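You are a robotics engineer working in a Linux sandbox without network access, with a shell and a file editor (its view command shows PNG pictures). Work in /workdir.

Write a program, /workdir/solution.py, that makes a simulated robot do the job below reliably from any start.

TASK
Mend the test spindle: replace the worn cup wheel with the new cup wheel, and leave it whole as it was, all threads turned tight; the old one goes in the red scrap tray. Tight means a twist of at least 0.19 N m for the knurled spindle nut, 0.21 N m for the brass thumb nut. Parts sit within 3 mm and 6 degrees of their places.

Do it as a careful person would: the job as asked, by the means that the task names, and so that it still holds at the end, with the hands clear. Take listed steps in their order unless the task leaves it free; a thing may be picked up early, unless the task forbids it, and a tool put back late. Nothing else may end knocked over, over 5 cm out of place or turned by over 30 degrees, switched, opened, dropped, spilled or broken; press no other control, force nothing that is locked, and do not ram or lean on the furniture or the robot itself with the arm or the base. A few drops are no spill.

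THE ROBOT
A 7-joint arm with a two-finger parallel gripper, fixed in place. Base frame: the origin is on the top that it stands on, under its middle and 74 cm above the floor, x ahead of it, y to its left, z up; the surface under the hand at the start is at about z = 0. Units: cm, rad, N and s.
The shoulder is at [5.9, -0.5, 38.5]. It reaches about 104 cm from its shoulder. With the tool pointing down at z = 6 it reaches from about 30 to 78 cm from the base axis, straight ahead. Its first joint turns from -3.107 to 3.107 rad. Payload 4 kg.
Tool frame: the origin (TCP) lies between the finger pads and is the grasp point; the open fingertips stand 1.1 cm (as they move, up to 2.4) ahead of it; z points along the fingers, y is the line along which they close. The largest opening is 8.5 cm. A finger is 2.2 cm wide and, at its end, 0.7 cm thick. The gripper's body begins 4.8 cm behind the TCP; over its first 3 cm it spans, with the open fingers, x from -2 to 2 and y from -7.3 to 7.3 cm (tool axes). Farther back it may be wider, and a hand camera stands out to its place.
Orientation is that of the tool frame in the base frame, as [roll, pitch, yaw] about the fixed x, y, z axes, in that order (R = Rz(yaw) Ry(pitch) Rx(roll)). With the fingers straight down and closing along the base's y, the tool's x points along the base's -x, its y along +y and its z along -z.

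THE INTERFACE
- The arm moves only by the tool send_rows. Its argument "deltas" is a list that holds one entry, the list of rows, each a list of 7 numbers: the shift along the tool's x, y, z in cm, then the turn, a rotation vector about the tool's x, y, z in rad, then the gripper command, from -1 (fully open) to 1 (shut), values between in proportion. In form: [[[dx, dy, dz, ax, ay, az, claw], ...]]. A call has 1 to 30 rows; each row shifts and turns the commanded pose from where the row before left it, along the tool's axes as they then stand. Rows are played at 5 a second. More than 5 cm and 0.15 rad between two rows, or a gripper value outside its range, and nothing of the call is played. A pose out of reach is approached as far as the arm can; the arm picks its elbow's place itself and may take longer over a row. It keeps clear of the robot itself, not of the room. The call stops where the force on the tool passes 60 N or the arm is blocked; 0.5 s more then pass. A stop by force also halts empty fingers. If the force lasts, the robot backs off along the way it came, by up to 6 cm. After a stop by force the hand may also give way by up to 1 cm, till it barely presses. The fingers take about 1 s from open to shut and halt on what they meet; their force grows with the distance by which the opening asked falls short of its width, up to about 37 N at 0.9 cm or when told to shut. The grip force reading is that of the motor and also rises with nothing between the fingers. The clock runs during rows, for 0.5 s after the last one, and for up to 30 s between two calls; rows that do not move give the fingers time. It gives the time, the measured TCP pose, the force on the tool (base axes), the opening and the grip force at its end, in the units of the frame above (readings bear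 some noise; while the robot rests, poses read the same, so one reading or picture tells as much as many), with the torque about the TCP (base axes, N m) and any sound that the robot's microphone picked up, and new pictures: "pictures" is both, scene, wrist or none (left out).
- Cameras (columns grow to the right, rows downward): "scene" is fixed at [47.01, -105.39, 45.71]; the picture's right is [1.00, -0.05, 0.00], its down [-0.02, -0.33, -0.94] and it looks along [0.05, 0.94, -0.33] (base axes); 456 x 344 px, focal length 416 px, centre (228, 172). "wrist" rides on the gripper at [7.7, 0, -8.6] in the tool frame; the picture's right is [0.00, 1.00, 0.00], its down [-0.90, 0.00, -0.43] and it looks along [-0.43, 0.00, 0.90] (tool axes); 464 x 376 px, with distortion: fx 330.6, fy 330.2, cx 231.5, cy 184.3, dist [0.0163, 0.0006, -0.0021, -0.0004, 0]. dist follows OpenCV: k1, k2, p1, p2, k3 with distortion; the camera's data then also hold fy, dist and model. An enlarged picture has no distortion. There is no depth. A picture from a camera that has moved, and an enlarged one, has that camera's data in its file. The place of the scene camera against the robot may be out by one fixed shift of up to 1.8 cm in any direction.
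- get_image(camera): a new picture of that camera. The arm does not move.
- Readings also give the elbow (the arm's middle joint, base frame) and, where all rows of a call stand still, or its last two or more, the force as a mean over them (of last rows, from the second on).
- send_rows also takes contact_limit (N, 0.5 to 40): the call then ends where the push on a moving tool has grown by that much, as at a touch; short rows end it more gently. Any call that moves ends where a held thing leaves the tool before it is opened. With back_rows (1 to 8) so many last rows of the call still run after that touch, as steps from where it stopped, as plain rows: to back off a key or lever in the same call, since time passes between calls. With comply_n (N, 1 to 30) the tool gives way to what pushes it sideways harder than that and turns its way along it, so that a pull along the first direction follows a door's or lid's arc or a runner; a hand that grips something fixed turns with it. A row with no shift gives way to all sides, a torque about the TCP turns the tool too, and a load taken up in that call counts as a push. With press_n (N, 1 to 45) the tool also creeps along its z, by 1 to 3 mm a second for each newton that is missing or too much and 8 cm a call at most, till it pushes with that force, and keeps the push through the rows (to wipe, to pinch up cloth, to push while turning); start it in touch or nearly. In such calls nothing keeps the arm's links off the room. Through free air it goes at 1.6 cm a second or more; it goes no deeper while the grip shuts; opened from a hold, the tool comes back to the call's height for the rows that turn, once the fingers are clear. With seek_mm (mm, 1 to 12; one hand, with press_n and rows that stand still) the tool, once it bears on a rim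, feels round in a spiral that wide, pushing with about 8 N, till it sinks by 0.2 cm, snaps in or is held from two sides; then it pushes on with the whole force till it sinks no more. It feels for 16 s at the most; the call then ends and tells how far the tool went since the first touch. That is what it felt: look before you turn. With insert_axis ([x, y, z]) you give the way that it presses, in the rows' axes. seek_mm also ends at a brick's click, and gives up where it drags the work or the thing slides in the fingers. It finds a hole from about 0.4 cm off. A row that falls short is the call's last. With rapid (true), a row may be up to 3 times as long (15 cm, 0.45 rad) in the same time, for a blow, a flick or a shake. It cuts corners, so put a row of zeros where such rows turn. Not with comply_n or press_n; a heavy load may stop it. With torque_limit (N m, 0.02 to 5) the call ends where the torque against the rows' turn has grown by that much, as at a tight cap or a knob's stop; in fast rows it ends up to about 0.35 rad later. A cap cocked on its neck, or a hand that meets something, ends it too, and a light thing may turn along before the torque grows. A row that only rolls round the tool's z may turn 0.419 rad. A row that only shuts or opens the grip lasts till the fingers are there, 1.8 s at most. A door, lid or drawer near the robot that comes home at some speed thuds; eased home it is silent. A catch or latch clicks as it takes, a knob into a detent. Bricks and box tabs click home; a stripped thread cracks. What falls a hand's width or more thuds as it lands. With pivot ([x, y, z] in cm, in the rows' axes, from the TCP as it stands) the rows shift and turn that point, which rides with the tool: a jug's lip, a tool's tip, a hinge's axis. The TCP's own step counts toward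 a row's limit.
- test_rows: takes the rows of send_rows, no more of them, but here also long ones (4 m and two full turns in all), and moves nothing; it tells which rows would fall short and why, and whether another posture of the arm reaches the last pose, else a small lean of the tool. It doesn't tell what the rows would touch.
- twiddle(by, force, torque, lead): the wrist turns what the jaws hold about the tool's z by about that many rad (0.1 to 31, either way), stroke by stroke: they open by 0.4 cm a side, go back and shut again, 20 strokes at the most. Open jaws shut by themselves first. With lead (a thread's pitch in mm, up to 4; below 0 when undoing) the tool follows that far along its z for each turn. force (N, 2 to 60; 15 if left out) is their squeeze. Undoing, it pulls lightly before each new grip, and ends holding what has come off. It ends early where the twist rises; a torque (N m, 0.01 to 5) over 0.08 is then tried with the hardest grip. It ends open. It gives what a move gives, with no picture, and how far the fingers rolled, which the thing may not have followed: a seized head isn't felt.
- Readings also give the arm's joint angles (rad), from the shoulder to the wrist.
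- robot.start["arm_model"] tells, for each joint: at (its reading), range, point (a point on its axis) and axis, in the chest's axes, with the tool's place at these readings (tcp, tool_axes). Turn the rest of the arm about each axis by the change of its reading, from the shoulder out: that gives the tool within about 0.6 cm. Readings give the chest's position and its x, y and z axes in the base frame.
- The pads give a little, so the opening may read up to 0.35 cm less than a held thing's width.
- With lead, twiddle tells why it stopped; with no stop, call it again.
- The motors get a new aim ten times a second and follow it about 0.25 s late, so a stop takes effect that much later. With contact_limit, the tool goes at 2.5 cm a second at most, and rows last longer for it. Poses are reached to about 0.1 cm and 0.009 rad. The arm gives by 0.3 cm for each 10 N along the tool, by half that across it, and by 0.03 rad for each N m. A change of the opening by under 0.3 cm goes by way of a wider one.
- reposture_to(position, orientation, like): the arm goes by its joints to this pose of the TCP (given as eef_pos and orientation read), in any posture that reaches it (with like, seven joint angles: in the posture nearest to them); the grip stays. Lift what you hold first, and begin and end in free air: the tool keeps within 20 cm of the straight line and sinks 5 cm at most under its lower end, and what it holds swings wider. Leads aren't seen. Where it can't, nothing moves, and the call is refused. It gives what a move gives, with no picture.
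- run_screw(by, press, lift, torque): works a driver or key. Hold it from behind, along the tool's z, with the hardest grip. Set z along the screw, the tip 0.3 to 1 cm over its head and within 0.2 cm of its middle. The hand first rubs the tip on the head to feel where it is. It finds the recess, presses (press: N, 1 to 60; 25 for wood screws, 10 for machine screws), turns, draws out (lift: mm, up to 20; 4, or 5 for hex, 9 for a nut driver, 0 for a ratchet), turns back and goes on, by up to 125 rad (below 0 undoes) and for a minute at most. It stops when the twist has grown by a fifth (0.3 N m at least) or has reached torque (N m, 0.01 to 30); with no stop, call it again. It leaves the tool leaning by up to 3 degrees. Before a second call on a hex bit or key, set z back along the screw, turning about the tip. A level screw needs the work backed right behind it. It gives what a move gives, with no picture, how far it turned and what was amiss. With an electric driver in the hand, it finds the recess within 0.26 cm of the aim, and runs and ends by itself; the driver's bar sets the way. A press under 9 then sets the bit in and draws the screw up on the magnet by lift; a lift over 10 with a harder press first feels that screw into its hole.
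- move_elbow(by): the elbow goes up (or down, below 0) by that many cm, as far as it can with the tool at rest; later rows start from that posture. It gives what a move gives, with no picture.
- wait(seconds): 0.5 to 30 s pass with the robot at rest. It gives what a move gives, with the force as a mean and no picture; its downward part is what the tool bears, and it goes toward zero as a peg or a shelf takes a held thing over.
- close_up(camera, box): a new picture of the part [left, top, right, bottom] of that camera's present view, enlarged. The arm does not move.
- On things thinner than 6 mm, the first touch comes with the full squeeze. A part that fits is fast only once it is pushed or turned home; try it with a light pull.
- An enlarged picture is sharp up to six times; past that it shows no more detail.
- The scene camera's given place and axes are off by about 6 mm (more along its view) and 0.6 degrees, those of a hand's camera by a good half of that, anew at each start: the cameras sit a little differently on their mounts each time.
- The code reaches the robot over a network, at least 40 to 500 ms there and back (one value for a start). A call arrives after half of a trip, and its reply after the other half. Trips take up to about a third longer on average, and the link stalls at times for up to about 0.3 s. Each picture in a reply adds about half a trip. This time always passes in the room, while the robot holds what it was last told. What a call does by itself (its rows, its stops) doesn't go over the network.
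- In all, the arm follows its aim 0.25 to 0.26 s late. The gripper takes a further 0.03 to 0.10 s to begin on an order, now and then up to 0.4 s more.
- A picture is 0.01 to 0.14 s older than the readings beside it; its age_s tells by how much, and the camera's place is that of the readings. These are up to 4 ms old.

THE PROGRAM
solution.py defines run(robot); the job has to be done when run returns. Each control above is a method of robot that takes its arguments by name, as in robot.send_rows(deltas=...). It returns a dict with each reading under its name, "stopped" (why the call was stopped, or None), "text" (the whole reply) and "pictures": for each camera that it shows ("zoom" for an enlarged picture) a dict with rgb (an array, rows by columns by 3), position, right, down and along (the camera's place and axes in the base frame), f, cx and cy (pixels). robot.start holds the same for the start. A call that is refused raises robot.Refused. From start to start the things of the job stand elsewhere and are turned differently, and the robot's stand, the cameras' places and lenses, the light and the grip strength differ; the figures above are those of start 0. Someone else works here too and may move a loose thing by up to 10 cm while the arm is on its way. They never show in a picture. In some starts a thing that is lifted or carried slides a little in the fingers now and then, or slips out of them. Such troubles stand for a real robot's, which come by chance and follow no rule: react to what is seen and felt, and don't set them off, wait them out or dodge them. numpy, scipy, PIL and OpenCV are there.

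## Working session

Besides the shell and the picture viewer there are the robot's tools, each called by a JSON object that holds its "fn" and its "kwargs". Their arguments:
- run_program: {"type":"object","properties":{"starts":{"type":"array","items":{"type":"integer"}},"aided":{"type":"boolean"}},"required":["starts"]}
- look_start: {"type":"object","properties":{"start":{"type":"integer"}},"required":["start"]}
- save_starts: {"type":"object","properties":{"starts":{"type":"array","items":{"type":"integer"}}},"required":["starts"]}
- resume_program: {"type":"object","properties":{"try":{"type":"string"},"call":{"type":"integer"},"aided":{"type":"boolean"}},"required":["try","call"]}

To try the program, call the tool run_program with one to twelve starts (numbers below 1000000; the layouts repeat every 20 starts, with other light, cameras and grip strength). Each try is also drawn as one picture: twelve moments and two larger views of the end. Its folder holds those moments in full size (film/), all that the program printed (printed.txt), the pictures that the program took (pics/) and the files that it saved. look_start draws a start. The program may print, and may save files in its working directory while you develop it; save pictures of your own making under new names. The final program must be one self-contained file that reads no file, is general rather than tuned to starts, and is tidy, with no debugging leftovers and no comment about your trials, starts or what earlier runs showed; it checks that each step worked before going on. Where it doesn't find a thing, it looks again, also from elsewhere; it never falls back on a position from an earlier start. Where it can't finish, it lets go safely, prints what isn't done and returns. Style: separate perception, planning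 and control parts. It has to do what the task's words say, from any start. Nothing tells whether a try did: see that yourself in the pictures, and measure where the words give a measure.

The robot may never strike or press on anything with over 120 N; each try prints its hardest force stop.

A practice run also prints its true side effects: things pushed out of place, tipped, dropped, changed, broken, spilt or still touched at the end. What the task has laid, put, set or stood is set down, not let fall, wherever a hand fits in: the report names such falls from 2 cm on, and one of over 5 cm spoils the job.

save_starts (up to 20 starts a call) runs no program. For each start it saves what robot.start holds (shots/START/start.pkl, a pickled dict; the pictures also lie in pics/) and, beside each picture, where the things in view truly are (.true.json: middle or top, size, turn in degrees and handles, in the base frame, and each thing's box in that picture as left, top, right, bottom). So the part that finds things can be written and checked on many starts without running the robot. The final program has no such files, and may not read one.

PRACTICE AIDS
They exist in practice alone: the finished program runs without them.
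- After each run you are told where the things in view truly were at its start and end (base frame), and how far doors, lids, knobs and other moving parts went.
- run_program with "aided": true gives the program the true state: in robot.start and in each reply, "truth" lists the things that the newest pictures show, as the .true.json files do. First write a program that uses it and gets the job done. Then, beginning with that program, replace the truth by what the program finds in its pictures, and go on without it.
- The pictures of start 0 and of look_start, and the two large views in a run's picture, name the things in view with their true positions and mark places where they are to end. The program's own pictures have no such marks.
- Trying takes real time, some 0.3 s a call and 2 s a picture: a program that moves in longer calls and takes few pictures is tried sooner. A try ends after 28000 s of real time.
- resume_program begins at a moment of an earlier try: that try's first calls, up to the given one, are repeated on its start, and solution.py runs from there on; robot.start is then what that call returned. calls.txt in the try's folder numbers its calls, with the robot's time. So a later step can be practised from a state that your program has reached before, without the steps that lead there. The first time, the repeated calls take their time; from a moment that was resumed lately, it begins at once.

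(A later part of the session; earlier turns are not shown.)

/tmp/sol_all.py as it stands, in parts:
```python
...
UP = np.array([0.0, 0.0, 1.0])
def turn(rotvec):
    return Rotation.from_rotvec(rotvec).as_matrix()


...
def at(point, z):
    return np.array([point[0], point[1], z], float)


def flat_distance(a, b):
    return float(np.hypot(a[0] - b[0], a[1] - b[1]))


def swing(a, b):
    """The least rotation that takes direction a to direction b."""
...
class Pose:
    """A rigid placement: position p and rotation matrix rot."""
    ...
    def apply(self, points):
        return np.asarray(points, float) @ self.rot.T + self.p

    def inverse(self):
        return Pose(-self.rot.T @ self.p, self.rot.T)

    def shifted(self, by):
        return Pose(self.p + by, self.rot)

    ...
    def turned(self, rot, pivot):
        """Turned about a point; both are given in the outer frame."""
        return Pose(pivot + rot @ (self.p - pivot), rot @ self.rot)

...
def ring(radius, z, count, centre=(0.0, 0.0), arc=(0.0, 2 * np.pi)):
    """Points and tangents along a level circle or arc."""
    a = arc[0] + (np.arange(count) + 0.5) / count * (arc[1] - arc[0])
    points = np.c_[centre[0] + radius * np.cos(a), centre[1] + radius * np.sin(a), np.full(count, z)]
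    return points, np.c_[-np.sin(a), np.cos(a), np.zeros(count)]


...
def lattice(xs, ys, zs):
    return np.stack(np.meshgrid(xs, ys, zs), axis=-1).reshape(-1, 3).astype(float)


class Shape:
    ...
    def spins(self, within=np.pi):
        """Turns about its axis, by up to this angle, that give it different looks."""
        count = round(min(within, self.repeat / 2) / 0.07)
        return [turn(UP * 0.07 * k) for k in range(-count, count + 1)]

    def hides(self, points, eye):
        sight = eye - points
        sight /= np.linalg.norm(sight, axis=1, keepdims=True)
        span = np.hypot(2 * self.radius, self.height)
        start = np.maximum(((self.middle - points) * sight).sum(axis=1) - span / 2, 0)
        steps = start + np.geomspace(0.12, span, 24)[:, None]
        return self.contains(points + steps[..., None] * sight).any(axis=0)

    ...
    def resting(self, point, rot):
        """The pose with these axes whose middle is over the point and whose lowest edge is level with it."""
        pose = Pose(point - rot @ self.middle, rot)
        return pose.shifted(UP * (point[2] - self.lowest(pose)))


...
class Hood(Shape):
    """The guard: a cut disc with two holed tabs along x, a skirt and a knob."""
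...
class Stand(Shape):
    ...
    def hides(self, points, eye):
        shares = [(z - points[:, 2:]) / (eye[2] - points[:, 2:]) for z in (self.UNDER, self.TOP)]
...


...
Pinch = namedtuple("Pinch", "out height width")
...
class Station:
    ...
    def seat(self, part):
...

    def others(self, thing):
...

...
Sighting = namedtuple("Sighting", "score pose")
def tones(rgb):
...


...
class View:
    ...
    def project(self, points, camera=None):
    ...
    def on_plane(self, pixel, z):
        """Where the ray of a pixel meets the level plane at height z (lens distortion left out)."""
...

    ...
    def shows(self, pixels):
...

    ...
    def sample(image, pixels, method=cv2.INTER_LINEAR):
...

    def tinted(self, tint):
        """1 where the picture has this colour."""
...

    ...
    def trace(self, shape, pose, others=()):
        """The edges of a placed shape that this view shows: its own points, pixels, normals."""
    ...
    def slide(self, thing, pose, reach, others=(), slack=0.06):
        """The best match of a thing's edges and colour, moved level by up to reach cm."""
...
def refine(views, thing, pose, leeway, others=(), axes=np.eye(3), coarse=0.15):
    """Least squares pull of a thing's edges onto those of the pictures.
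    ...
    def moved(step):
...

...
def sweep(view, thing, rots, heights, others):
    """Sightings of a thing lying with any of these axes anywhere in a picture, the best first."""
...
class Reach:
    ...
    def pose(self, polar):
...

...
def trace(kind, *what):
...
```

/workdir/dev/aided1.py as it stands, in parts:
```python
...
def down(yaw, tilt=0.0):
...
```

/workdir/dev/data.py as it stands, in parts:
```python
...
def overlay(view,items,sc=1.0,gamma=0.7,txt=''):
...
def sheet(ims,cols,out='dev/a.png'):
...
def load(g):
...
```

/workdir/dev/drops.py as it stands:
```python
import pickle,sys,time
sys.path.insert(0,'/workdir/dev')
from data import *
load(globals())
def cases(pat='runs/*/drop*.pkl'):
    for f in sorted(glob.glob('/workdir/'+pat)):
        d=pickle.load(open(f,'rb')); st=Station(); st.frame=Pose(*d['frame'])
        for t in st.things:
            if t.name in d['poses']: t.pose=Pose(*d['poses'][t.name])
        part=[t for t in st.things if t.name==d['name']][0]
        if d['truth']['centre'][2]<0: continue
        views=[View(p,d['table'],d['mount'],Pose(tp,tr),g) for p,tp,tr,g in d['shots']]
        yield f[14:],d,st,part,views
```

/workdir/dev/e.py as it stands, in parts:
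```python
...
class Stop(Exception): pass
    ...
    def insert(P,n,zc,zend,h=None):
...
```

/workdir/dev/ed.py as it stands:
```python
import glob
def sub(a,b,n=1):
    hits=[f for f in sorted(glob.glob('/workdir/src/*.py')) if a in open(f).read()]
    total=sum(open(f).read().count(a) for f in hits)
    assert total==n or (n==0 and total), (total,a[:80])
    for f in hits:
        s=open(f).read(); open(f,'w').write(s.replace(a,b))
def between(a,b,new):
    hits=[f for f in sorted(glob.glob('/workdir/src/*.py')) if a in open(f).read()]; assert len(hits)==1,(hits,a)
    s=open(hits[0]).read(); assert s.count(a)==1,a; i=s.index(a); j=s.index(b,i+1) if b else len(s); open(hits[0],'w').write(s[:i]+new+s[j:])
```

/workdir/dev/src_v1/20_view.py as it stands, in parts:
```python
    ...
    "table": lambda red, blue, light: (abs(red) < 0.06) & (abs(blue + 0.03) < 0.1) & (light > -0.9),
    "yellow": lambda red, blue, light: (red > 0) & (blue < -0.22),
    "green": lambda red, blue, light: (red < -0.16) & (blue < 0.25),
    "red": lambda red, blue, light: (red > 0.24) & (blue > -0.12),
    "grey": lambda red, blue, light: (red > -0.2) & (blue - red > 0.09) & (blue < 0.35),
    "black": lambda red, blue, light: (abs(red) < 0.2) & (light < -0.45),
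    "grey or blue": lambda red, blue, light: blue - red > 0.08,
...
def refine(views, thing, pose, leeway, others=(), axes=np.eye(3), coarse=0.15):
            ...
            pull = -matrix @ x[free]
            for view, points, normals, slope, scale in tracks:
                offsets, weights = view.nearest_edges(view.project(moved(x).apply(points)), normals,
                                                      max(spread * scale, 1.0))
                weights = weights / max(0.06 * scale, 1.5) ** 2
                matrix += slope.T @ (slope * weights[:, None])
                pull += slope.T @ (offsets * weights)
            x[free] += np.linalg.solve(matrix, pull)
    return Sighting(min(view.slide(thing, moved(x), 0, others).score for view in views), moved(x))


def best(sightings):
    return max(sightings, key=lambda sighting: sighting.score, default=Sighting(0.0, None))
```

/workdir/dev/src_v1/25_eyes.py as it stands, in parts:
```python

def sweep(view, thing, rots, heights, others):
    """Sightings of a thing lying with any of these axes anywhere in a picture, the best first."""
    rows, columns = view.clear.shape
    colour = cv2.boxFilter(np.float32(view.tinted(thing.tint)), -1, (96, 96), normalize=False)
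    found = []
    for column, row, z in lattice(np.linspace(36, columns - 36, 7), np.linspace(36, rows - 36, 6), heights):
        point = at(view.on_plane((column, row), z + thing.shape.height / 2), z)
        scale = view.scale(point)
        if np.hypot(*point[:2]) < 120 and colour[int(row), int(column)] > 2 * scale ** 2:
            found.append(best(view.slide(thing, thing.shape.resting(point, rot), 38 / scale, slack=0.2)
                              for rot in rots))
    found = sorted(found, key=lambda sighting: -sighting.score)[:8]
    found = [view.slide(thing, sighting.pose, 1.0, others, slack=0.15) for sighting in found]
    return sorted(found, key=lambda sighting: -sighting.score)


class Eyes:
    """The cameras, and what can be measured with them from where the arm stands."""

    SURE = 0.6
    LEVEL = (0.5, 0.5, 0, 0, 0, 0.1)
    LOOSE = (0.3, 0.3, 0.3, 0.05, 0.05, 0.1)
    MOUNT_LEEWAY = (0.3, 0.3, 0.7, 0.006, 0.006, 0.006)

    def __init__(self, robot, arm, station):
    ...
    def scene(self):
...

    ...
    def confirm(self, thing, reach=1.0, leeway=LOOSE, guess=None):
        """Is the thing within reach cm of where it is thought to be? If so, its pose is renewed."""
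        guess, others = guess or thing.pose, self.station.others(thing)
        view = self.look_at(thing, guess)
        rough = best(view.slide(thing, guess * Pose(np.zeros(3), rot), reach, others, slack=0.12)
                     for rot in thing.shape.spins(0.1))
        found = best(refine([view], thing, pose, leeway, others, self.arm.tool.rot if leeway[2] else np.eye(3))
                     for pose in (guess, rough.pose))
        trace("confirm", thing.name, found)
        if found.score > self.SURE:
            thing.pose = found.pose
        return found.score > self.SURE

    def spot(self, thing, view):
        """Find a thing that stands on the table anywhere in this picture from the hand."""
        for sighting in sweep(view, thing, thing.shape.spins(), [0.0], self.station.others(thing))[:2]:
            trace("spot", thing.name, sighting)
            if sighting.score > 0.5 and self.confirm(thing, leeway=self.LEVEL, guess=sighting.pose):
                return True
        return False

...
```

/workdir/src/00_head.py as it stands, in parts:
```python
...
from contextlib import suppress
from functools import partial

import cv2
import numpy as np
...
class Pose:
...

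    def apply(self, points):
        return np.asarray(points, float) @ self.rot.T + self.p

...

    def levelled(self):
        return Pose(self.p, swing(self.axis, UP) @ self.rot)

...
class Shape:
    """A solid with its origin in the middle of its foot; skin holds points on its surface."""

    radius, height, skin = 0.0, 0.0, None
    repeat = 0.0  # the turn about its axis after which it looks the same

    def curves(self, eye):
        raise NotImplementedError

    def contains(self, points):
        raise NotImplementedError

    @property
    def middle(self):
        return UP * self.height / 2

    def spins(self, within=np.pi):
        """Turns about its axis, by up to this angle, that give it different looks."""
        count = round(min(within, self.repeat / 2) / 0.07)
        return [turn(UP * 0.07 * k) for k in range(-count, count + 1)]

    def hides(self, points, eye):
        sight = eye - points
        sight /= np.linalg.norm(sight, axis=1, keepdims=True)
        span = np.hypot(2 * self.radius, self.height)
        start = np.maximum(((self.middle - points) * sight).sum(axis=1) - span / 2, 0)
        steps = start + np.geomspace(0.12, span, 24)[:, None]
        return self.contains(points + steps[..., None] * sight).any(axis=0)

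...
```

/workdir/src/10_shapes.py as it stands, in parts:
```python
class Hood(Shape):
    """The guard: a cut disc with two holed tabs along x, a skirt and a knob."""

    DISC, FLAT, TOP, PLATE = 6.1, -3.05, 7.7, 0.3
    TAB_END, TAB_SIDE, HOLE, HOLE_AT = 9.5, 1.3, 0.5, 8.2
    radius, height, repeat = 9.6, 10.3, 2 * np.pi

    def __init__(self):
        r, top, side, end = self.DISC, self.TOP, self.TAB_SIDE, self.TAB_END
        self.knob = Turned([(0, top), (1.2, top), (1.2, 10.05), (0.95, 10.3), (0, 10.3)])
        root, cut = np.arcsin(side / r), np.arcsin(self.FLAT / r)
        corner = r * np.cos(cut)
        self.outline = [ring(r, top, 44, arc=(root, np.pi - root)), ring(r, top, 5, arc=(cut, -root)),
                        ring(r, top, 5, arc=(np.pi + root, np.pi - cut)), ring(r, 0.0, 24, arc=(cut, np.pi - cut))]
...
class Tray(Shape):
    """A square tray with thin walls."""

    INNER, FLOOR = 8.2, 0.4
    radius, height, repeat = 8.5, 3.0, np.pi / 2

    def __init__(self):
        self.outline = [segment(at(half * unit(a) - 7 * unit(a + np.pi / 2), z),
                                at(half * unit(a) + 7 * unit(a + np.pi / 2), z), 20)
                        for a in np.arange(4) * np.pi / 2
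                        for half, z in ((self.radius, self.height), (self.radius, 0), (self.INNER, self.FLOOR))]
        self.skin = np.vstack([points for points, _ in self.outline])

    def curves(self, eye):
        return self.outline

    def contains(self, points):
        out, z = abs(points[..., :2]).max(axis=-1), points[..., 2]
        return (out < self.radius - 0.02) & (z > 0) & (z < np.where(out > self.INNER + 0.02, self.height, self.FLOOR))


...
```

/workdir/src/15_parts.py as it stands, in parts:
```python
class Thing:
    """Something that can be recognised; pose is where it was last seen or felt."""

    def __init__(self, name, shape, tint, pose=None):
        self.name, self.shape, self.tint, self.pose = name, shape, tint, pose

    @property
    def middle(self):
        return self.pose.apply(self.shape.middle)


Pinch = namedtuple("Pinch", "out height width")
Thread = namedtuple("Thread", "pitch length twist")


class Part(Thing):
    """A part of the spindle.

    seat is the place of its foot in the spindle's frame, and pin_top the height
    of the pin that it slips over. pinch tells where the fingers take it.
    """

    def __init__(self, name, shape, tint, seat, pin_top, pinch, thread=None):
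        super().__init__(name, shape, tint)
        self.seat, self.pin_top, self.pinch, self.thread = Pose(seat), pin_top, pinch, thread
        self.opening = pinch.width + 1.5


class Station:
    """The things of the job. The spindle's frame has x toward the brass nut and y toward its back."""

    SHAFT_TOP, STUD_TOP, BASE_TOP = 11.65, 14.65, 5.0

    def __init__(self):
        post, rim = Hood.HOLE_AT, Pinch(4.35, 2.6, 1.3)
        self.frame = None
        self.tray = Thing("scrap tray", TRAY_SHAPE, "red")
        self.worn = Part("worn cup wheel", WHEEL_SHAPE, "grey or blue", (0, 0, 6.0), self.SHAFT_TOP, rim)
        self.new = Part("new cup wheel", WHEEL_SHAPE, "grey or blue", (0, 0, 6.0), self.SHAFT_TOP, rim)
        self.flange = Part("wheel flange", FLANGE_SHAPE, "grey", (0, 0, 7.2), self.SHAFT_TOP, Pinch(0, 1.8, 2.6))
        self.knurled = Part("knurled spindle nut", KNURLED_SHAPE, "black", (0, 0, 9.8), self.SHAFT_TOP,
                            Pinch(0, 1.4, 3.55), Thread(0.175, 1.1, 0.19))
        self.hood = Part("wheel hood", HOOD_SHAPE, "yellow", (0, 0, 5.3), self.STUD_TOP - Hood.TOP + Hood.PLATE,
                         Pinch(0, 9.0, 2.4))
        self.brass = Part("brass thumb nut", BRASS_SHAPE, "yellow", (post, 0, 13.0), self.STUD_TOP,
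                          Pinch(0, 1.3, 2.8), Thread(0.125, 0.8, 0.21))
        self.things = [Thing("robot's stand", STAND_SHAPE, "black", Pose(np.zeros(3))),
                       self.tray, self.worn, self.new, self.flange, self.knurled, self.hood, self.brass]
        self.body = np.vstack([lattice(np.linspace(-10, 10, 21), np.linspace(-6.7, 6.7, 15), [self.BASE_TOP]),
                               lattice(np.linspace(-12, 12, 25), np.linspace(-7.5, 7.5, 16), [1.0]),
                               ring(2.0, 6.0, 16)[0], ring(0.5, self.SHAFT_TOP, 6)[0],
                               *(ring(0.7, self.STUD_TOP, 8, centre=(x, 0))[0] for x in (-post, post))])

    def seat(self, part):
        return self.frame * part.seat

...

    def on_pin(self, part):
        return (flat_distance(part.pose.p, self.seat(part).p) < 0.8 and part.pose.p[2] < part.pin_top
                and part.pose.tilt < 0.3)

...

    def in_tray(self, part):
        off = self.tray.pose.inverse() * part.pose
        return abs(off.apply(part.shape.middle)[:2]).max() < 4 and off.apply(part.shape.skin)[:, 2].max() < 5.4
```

```bash
cd /workdir; cp -r src dev/src_v2; cat > /tmp/e1.py <<'E'
import sys; sys.path.insert(0,'/workdir/dev')
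from ed import *
between('    def spins(self, within','    def hides(self, points, eye):\n        sight','''    def attitudes(self, tipped, grain=0.7):
        """Axes that it may lie with, level or else tipped about its x, in steps of some grain cm at its rim."""
        step = grain / self.radius
        tilts = np.linspace(0, np.pi, 2 * round(np.pi / 2 / max(step, 0.2)) + 1)
        tilts = tilts[1:-1] if tipped else tilts[[0, -1]]
        return [turn(UP * heading) @ turn([-tilt, 0, 0]) for tilt in tilts[tilts <= self.steepest]
                for heading in np.linspace(0, 2 * np.pi if tipped else self.repeat, endpoint=False,
                                           num=int(max(self.repeat, 2 * np.pi * np.sin(tilt)) / step) + 1)]

''')
sub('''    repeat = 0.0  # the turn about its axis after which it looks the same
''','''    repeat = 0.0  # the turn about its axis after which it looks the same
    steepest = np.pi  # the greatest tilt at which it is looked for
''')
sub('radius, height, repeat = 9.6, 10.3, 2 * np.pi','radius, height, repeat, steepest = 9.6, 10.3, 2 * np.pi, 1.8')
sub('radius, height, repeat = 8.5, 3.0, np.pi / 2','radius, height, repeat, steepest = 8.5, 3.0, np.pi / 2, 0.0')
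sub('''    return Sighting(min(view.slide(thing, moved(x), 0, others).score for view in views), moved(x))''',
'''    return Sighting(np.median([view.slide(thing, moved(x), 0, others).score for view in views]), moved(x))''')
sub('''def best(sightings):
    return max(sightings, key=lambda sighting: sighting.score, default=Sighting(0.0, None))
''','''def ranked(sightings):
    return sorted(sightings, key=lambda sighting: -sighting.score)


def best(sightings):
    return max(sightings, key=lambda sighting: sighting.score, default=Sighting(0.0, None))

''')
between('def sweep(view','class Eyes','''def sweep(view, thing, tipped, others):
    """Rough sightings of a thing at different places of a picture, the best first."""
    rows, columns = view.clear.shape
    shape, rots = thing.shape, thing.shape.attitudes(tipped, 1.5 if tipped else 0.7)
    colour = cv2.boxFilter(np.float32(view.tinted(thing.tint)), -1, (96, 96), normalize=False)
    found = []
    for column, row, z in lattice(np.linspace(36, columns - 36, 7), np.linspace(36, rows - 36, 6), thing.perches):
        point = at(view.on_plane((column, row), z + shape.height / 2), z)
        scale = view.scale(point)
        if np.hypot(*point[:2]) < 120 and colour[int(row), int(column)] > (1.5 + 0.2 * shape.radius ** 2) * scale ** 2:
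            found += ranked(view.slide(thing, shape.resting(point, rot), 38 / scale, slack=0.2) for rot in rots)[:2]
    taken = [view.project(other.middle) for other in others if other.shape is shape]
    for sighting in ranked(view.slide(thing, pose, 1.0, others, slack=0.15) for _, pose in ranked(found)[:30]):
        middle = sighting.pose.apply(shape.middle)
        if all(np.linalg.norm(view.project(middle) - pixel) > 0.7 * shape.radius * view.scale(middle)
               for pixel in taken):
            taken.append(view.project(middle))
            yield sighting


def triangulate(views, thing, point, tipped, others):
    """The pose of a thing that the first picture shows toward this point, from pictures taken at several places."""
    first, shape = views[0], thing.shape

    def placed(toward, rot, z):
        rise = shape.resting(np.zeros(3), rot).apply(shape.middle)[2]
        return shape.resting(at(first.on_plane(first.project(toward), z + rise), z), rot)

    def agreed(pose):
        return Sighting(np.median([view.slide(thing, pose, 0.3, others, slack=0.12).score for view in views]), pose)

    rough = ranked(best(first.slide(thing, placed(point, rot, z), 1.0 + 0.2 * shape.radius, others, slack=0.15)
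                        for z in thing.perches) for rot in shape.attitudes(tipped))
    deep = ranked(best(agreed(placed(pose.apply(shape.middle), pose.rot, z))
                       for z in np.arange(0, 1.3 * max(thing.perches) + 0.1, 0.8)) for _, pose in rough[:10])
    return best(refine(views, thing, pose, (0.5, 0.5, 0.5, 0.2, 0.2, 0.2), others, coarse=0.2) for _, pose in deep[:6])


''')
sub('''    """Something that can be recognised; pose is where it was last seen or felt."""
''','''    """Something that can be recognised; pose is where it was last seen or felt."""

    perches = (0.0,)  # the heights at which it is looked for
''')
sub('''    def __init__(self, name, shape, tint, seat, pin_top, pinch, thread=None):''','''    perches = (0.0, 5.0, 11.0)

    def __init__(self, name, shape, tint, seat, pin_top, pinch, thread=None):''')
E
python /tmp/e1.py; cat > dev/t13.py <<'E'
import sys; sys.path.insert(0,'dev')
from drops import *
import itertools
for f,d,st,part,views in cases():
    t=d['truth']; c=np.array(t['centre']); others=st.others(part); v=views[0]
    out=f'{f[4:-4]} {part.name[:7]} tilt {t["tilt"]}'
    for tipped in (False,True):
        t0=time.time(); S=list(itertools.islice(sweep(v,part,tipped,others),3))
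        out+=' | '+' '.join(f"{s.score:.2f}{'*' if np.linalg.norm(v.project(s.pose.apply(part.shape.middle))-v.project(c))<v.scale(c)*1.0 else ''}" for s in S)+f' ({time.time()-t0:.0f}s)'
    for tipped in (False,True):
        t0=time.time(); s=triangulate([views[1],views[3],views[5]],part,c+[0.3,0.3,0],tipped,others)
        out+=f' || {s.score:.2f} err {np.round(s.pose.apply(part.shape.middle)-c,2)} tilt {np.degrees(s.pose.tilt):.0f} ({time.time()-t0:.0f}s)'
    print(out,flush=True)
E
python dev/t13.py
```

```text
start10/drop3 knurled tilt 180 | 0.89* 0.63 0.63 (1s) | 0.81* 0.76 0.76 (3s) || 0.83 err [-0.12  0.    0.06] tilt 178 (1s) || 0.79 err [-0.14 -0.11  0.22] tilt 170 (3s)
start11/drop1 brass t tilt 0 | 0.97* 0.66 0.64 (0s) | 0.76 0.67 0.67* (1s) || 0.96 err [-0.02 -0.06  0.21] tilt 3 (1s) || 0.95 err [ 0.13 -0.16  0.4 ] tilt 13 (3s)
start12/drop1 brass t tilt 180 | 0.61 0.61 0.35 (0s) | 0.78 0.68 0.61 (0s) || 0.95 err [-0.03  0.05  0.04] tilt 178 (1s) || 0.93 err [-0.17  0.15 -0.16] tilt 13 (3s)
start12/drop4 wheel f tilt 0 | 0.93* 0.92 0.67 (1s) | 0.90 0.88 0.82* (4s) || 0.96 err [-0.04  0.04  0.12] tilt 1 (1s) || 0.82 err [ 0.22  0.26 -1.36] tilt 163 (4s)
start12/drop5 wheel f tilt 0 | 0.93 0.92* 0.63 (1s) | 0.89 0.87 0.84* (4s) || 0.97 err [-0.02 -0.   -0.02] tilt 0 (1s) || 0.81 err [ 0.24  0.22 -1.41] tilt 163 (4s)
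start12/drop6 worn cu tilt 8 | 0.88* 0.40 0.37 (1s) | 0.92 0.86* 0.84 (25s) || 0.94 err [ 0.01  0.06 -0.09] tilt 8 (1s) || 0.95 err [ 0.02  0.06 -0.07] tilt 8 (8s)
start2/drop1 brass t tilt 0 | 0.98* 0.66 0.63 (0s) | 0.79 0.72* 0.67 (1s) || 0.97 err [ 0.07 -0.08  0.12] tilt 1 (1s) || 0.96 err [ 0.22 -0.13  0.23] tilt 11 (3s)
start3/drop4 wheel f tilt 0 | 0.96* 0.93 0.55 (1s) | 0.91* 0.74 0.73 (5s) || 0.98 err [-0.03 -0.01  0.15] tilt 1 (1s) || 0.86 err [ 0.11 -0.03 -1.91] tilt 170 (5s)
start4/drop1 brass t tilt 0 | 0.97* 0.66 0.64 (0s) | 0.77 0.66 0.64* (1s) || 0.95 err [ 0.09 -0.03  0.37] tilt 2 (1s) || 0.94 err [ 0.26 -0.03  0.35] tilt 9 (3s)
start4/drop3 knurled tilt 90 | 0.67 0.67 0.63* (1s) | 0.87* 0.79 0.70 (5s) || 0.43 err [ 0.41 -0.03 -0.66] tilt 175 (1s) || 0.88 err [0.12 0.04 0.1 ] tilt 93 (4s)
start7/drop1 brass t tilt 180 | 0.94* 0.83 0.63 (0s) | 0.76 0.69 0.67* (1s) || 0.96 err [0.03 0.01 0.01] tilt 179 (1s) || 0.91 err [ 0.34  0.04 -0.18] tilt 19 (3s)
start8/drop3 knurled tilt 0 | 0.93* 0.71 0.60 (1s) | 0.85* 0.82 0.80 (4s) || 0.96 err [ 0.   -0.06 -0.02] tilt 1 (1s) || 0.93 err [-0.15 -0.    0.03] tilt 10 (4s)
```

```bash
cd /workdir; cat > dev/t14.py <<'E'
import sys; sys.path.insert(0,'dev')
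from drops import *
import itertools
ims=[]
for f,d,st,part,views in cases():
    t=d['truth']; c=np.array(t['centre']); others=st.others(part); v=views[0]
    if 'nut' in part.name:
        V=[views[1],views[3],views[5]]
        s=triangulate(V,part,c,False,others); m=s.pose.apply(part.shape.middle)
        fl=s.pose.turned(turn([np.pi,0,0]),m)
        o=best(refine(V,part,fl.shifted(UP*dz),(0.5,0.5,0.5,0.2,0.2,0.2),others,coarse=0.2) for dz in (-0.55,0,0.55))
        print(f,t['tilt'],round(s.score,2),'flipped',round(o.score,2))
    if not any(k in f for k in ('start12/drop1','start12/drop5','start3/drop4','start4/drop3','start7/drop1','start8/drop3')): continue
    S=list(itertools.islice(sweep(v,part,False,others),3))
    im=overlay(v,[(part.shape,s.pose) for s in S],txt=f); cv2.circle(im,tuple(int(x) for x in v.project(c)),22,(0,255,0),1); ims.append(im)
sheet(ims,3)
E
python dev/t14.py
```

```text
016_start10/drop3.pkl 180 0.82 flipped 0.74
016_start11/drop1.pkl 0 0.96 flipped 0.62
016_start12/drop1.pkl 180 0.95 flipped 0.93
016_start2/drop1.pkl 0 0.97 flipped 0.64
016_start4/drop1.pkl 0 0.95 flipped 0.59
016_start4/drop3.pkl 90 0.48 flipped 0.46
016_start7/drop1.pkl 180 0.97 flipped 0.94
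016_start8/drop3.pkl 0 0.96 flipped 0.62
```

View /workdir/dev/a.png

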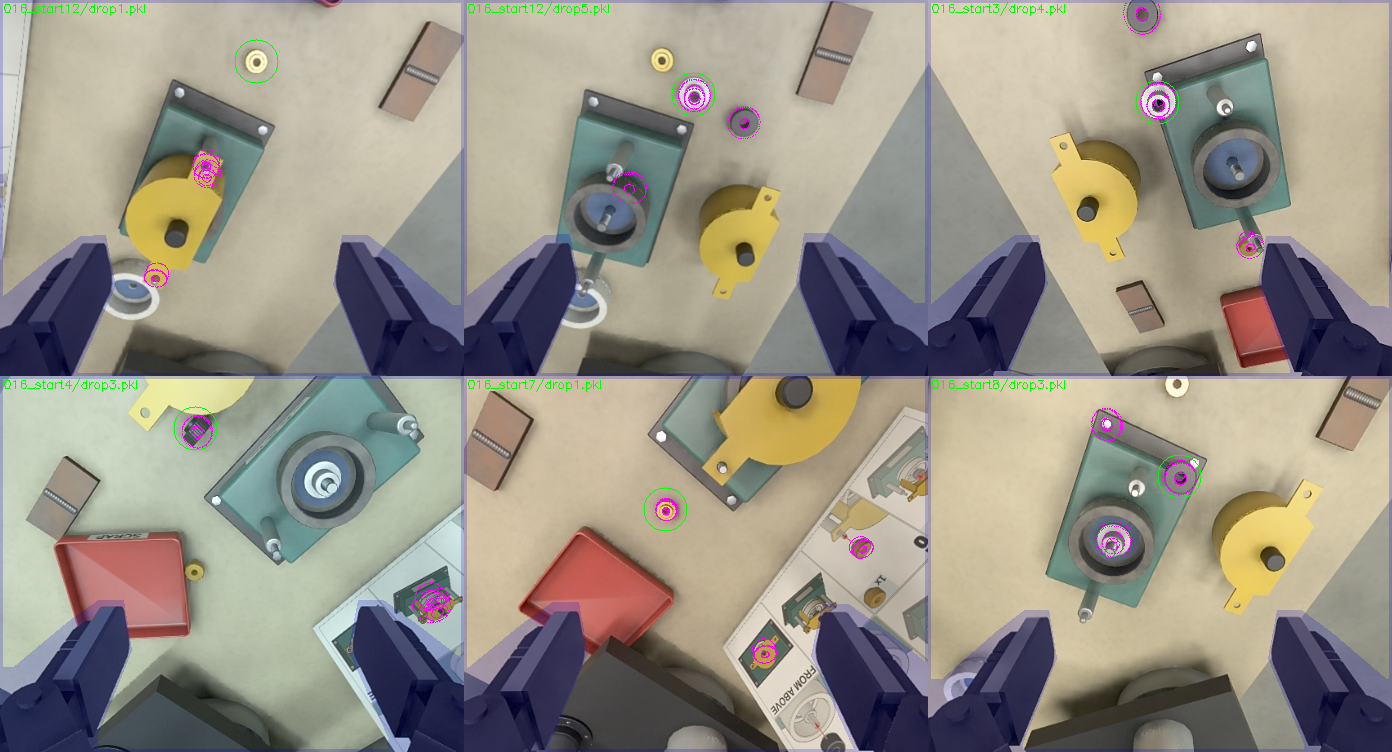

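```bash
cd /workdir; python - <<'E'
import sys,pickle; sys.path.insert(0,'dev')
from drops import *
s=pickle.load(open('shots/0/start.pkl','rb')); m=s['arm_model']; print(m['range']); P=np.array(m['point']); print(np.linalg.norm(P[3]-P[1]),np.linalg.norm(P[5]-P[3]))
for f,d,st,part,views in cases():
    v=views[0]; c=np.array(d['truth']['centre']) if part is st.brass else st.brass.middle
    px=v.project(ring(1.1,c[2]+0.6,12,c[:2])[0]); px=px[v.shows(px)]
    if len(px): print(f,np.median(v.sample(np.float32(tones(v.rgb)-v.table),px),axis=0),np.median(v.sample(v.rgb,px),axis=0), 'table', np.exp(v.table[2]).round())
E
```

```text
[[-3.05433, 3.05433], [-2.19911, 2.19911], [-3.05433, 3.05433], [0.03491, 2.53073], [-3.05433, 3.05433], [-2.04204, 2.04204], [-3.05433, 3.05433]]
42.085472552889314 31.44604744638028
016_start10/drop3.pkl [ 0.141 -0.555 -0.218] [172.213 139.548  62.521] table 179.0
016_start11/drop1.pkl [ 0.019 -0.455  0.224] [254.903 219.884 104.771] table 176.0
016_start12/drop1.pkl [-0.014 -0.136  0.233] [248.459 241.926 181.293] table 185.0
016_start12/drop4.pkl [ 0.03  -0.357  0.201] [247.036 230.995 136.231] table 185.0
016_start12/drop5.pkl [ 0.058 -0.402  0.126] [240.058 216.942 121.49 ] table 185.0
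016_start12/drop6.pkl [-0.016  0.056 -0.441] [112.399 111.531 106.621] table 185.0
016_start2/drop1.pkl [ 0.021 -0.352  0.27 ] [229.143 210.535 120.035] table 158.0
016_start3/drop4.pkl [ 0.153 -0.516 -0.434] [121.808 103.323  46.656] table 169.0
016_start4/drop1.pkl [ 0.153 -0.527  0.077] [216.896 201.334  99.934] table 177.0
016_start4/drop3.pkl [ 0.169 -0.547 -0.274] [147.414 133.664  61.612] table 177.0
016_start7/drop1.pkl [ 0.128 -0.47   0.041] [218.809 172.1    88.482] table 155.0
016_start8/drop3.pkl [-0.06   0.066  0.255] [253.412 247.839 209.225] table 194.0
```

```bash
cd /workdir; cat > /tmp/e2.py <<'E'
import sys; sys.path.insert(0,'/workdir/dev')
from ed import *
sub('''    "yellow": lambda red, blue, light: (red > 0) & (blue < -0.22),
    "green": lambda red, blue, light: (red < -0.16) & (blue < 0.25),
''','''    "yellow": lambda red, blue, light: (red > -0.1) & (blue < -0.22),
    "yellow or glaring": lambda red, blue, light: (red > -0.2) & ((blue < -0.2) | (light > 0.12)),
''')
sub('(abs(red) < 0.2) & (light < -0.45)','(abs(red) < 0.2) & (light < -0.25)')
sub('BRASS_SHAPE, "yellow", (post','BRASS_SHAPE, "yellow or glaring", (post')
sub('from functools import partial\n','from functools import partial\nfrom itertools import islice\n')
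sub('''    def apply(self, points):
        return np.asarray''','''    def apply(self, points):
        return np.asarray''')
sub('''    def levelled(self):''','''    def spun(self, angle):
        """Turned about its own z."""
        return Pose(self.p, self.rot @ turn(UP * angle))

    def levelled(self):''')
sub('''        self.skin = np.vstack([points for points, _ in self.outline])
''','''        walls = lattice(*[np.linspace(-self.radius, self.radius, 24)] * 2, np.linspace(0, self.height, 3))
        self.skin = walls[abs(walls).max(axis=1) > self.INNER]
''')
between('Pinch = namedtuple','class Station','''Pinch = namedtuple("Pinch", "out height width")
Thread = namedtuple("Thread", "pitch length twist")


class Part(Thing):
    """A part of the spindle.

    seat is the place of its foot in the spindle's frame, and pin_top the height
    of its foot as it meets the pin that it slips over. pinches tells where the
    fingers take it: by the first as a rule, by the last if it is upside down.
    """

    perches = (0.0, 5.0, 11.0)

    def __init__(self, name, shape, tint, seat, pin_top, pinches, thread=None):
        super().__init__(name, shape, tint)
        self.seat, self.pin_top, self.pinches, self.thread = Pose(seat), pin_top, pinches, thread
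        self.pinch = pinches[0]

    @property
    def opening(self):
        return self.pinch.width + 1.5

    @property
    def upside_down(self):
        return self.pose.tilt > 2.5


''')
sub('''        self.name, self.shape, self.tint, self.pose = name, shape, tint, pose
''','''        self.name, self.shape, self.tint, self.pose = name, shape, tint, pose
        self.lost = False
''')
sub('post, rim = Hood.HOLE_AT, Pinch(4.35, 2.6, 1.3)','post, rim = Hood.HOLE_AT, [Pinch(4.35, 2.6, 1.3)]')
sub('self.SHAFT_TOP, Pinch(0, 1.8, 2.6))','self.SHAFT_TOP,\n                           [Pinch(0, 1.8, 2.6), Pinch(0, 0.3, 4.15)])')
sub('Pinch(0, 1.4, 3.55), Thread','[Pinch(0, 1.4, 3.55)], Thread')
sub('Pinch(0, 9.0, 2.4))','[Pinch(0, 9.0, 2.4)])')
sub('Pinch(0, 1.3, 2.8), Thread','[Pinch(0, 1.3, 2.8)], Thread')
between('        self.body = np.vstack','    def seat(self','''        pins = [ring(radius, z, 8, centre=(x, 0))[0] for radius, x, top in
                ((0.6, 0, self.SHAFT_TOP), (0.75, -post, self.STUD_TOP), (0.75, post, self.STUD_TOP))
                for z in np.linspace(self.BASE_TOP, top, 12)]
        self.body = np.vstack([lattice(np.linspace(-10, 10, 26), np.linspace(-6.5, 6.5, 17), [self.BASE_TOP]),
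                               lattice(np.linspace(-12.5, 12.5, 28), np.linspace(-7.3, 7.3, 17), [0.8]), *pins])

''')
between('    def on_pin(self','    def in_tray','''    def over_seat(self, part):
        return flat_distance(part.pose.p, self.seat(part).p) < 1.3 and part.pose.tilt < 0.3

    def on_pin(self, part):
        return self.over_seat(part) and part.pose.p[2] < part.pin_top

    def seated(self, part):
        off = self.seat(part).inverse() * part.pose
        top = UP * part.pinch.height
        square = not part.shape.repeat or abs(off.heading) < 0.1
        return np.linalg.norm(off.apply(top) - top) < 0.3 and off.tilt < 0.1 and square

''')
between('def sweep(view','class Eyes','''def sweep(view, thing, tipped, others):
    """Rough sightings of a thing at different places of a picture, the best first; its look-alikes are left out."""
    rows, columns = view.clear.shape
    shape, rots = thing.shape, thing.shape.attitudes(tipped, 1.5 if tipped else 0.7)
    colour = cv2.boxFilter(np.float32(view.tinted(thing.tint)), -1, (96, 96), normalize=False)
    found = []
    for column, row, z in lattice(np.linspace(36, columns - 36, 7), np.linspace(36, rows - 36, 6), thing.perches):
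        point = at(view.on_plane((column, row), z + shape.height / 2), z)
        scale = view.scale(point)
        if np.hypot(*point[:2]) < 120 and colour[int(row), int(column)] > (1.5 + 0.2 * shape.radius ** 2) * scale ** 2:
            found += ranked(view.slide(thing, shape.resting(point, rot), 38 / scale, slack=0.2) for rot in rots)[:2]
    taken = [view.project(other.middle) for other in others
             if abs(other.shape.radius - shape.radius) < 0.8 and other.pose.p[2] < 1]
    for sighting in ranked(view.slide(thing, pose, 1.0, others, slack=0.15) for _, pose in ranked(found)[:60]):
        middle = sighting.pose.apply(shape.middle)
        pixel, apart = view.project(middle), 0.7 * shape.radius * view.scale(middle)
        if all(np.linalg.norm(pixel - other) > apart for other in taken):
            taken.append(pixel)
            yield sighting


def triangulate(views, thing, point, others):
    """How a thing lies that the first picture shows toward this point, from pictures taken at several places."""
    first, shape, found = views[0], thing.shape, []

    def placed(toward, rot, z):
        rise = shape.resting(np.zeros(3), rot).apply(shape.middle)[2]
        return shape.resting(at(first.on_plane(first.project(toward), z + rise), z), rot)

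    def agreed(pose):
        return Sighting(np.median([view.slide(thing, pose, 0.3, others, slack=0.12).score for view in views]), pose)

    for tipped in (False, True):
        rough = ranked(best(first.slide(thing, placed(point, rot, z), 1.0 + 0.3 * shape.radius, others, slack=0.15)
                            for z in thing.perches) for rot in shape.attitudes(tipped))
        deep = ranked(best(agreed(placed(pose.apply(shape.middle), pose.rot, z))
                           for z in np.arange(0, 1.3 * max(thing.perches) + 0.1, 0.8)) for _, pose in rough[:10])
        found += [refine(views, thing, pose, (0.5, 0.5, 0.5, 0.2, 0.2, 0.2), others, coarse=0.2)
                  for _, pose in deep[:6]]
        if best(found).score > 0.9:
            break
    # Of poses that fit about as well, the one that explains more edges is the true one.
    return max(found, key=lambda sighting: sighting.score * len(first.trace(shape, sighting.pose)[0]) ** 0.15)


''')
between('        rough = best(view.slide(thing, guess * Pose','        found = best(refine([view], thing, pose, leeway','''        rough = best(view.slide(thing, guess.spun(spin), reach, others, slack=0.12)
                     for spin in ((0, -0.07, 0.07) if thing.shape.repeat else (0,)))
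''')
between('    def spot(self, thing, view)',None,'''    def candidates(self, thing, view):
        """Points at which a picture from the hand may show the thing, the likeliest first."""
        for tipped, least in ((False, 0.8), (True, 0.7), (False, 0.5)):
            found = [(score, pose.apply(thing.shape.middle))
                     for score, pose in sweep(view, thing, tipped, self.station.others(thing)) if score > least]
            trace("candidates", thing.name, tipped, [(round(score, 2), point) for score, point in found[:4]])
            yield from (point for _, point in found[:4])

    def settle(self, thing, point, views):
        """Do these pictures agree on the thing? If so, its pose is renewed."""
        score, pose = triangulate(views, thing, point, self.station.others(thing))
        trace("settle", thing.name, Sighting(score, pose))
        if score < self.SURE + 0.1:
            return False
        if pose.tilt < 0.06:
            pose = pose.turned(swing(pose.axis, UP), pose.apply(thing.shape.middle))
        lowest = thing.shape.lowest(pose)
        thing.pose, thing.lost = pose.shifted(-UP * lowest * (lowest < 0.3)), False
        return True

    def hints(self, thing):
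        """The place at which the fixed camera seems to show the thing, if any."""
        found = sweep(self.scene(), thing, False, self.station.others(thing))
        return [pose.p for score, pose in found
                if score > 0.75 and flat_distance(pose.p, self.station.frame.p) < 60][:1]

''')
E
python /tmp/e2.py; sed -n '/def hints/,$p' src/25_eyes.py; head -8 src/30_plan.py
```

```text
    def hints(self, thing):
        """The place at which the fixed camera seems to show the thing, if any."""
        found = sweep(self.scene(), thing, False, self.station.others(thing))
        return [pose.p for score, pose in found
                if score > 0.75 and flat_distance(pose.p, self.station.frame.p) < 60][:1]


# =============================================================================
# Planning: reach, free room, grips and routes
# =============================================================================

class Reach:
    """Where the arm can put its tool, and ways there that keep its joints in range."""
```

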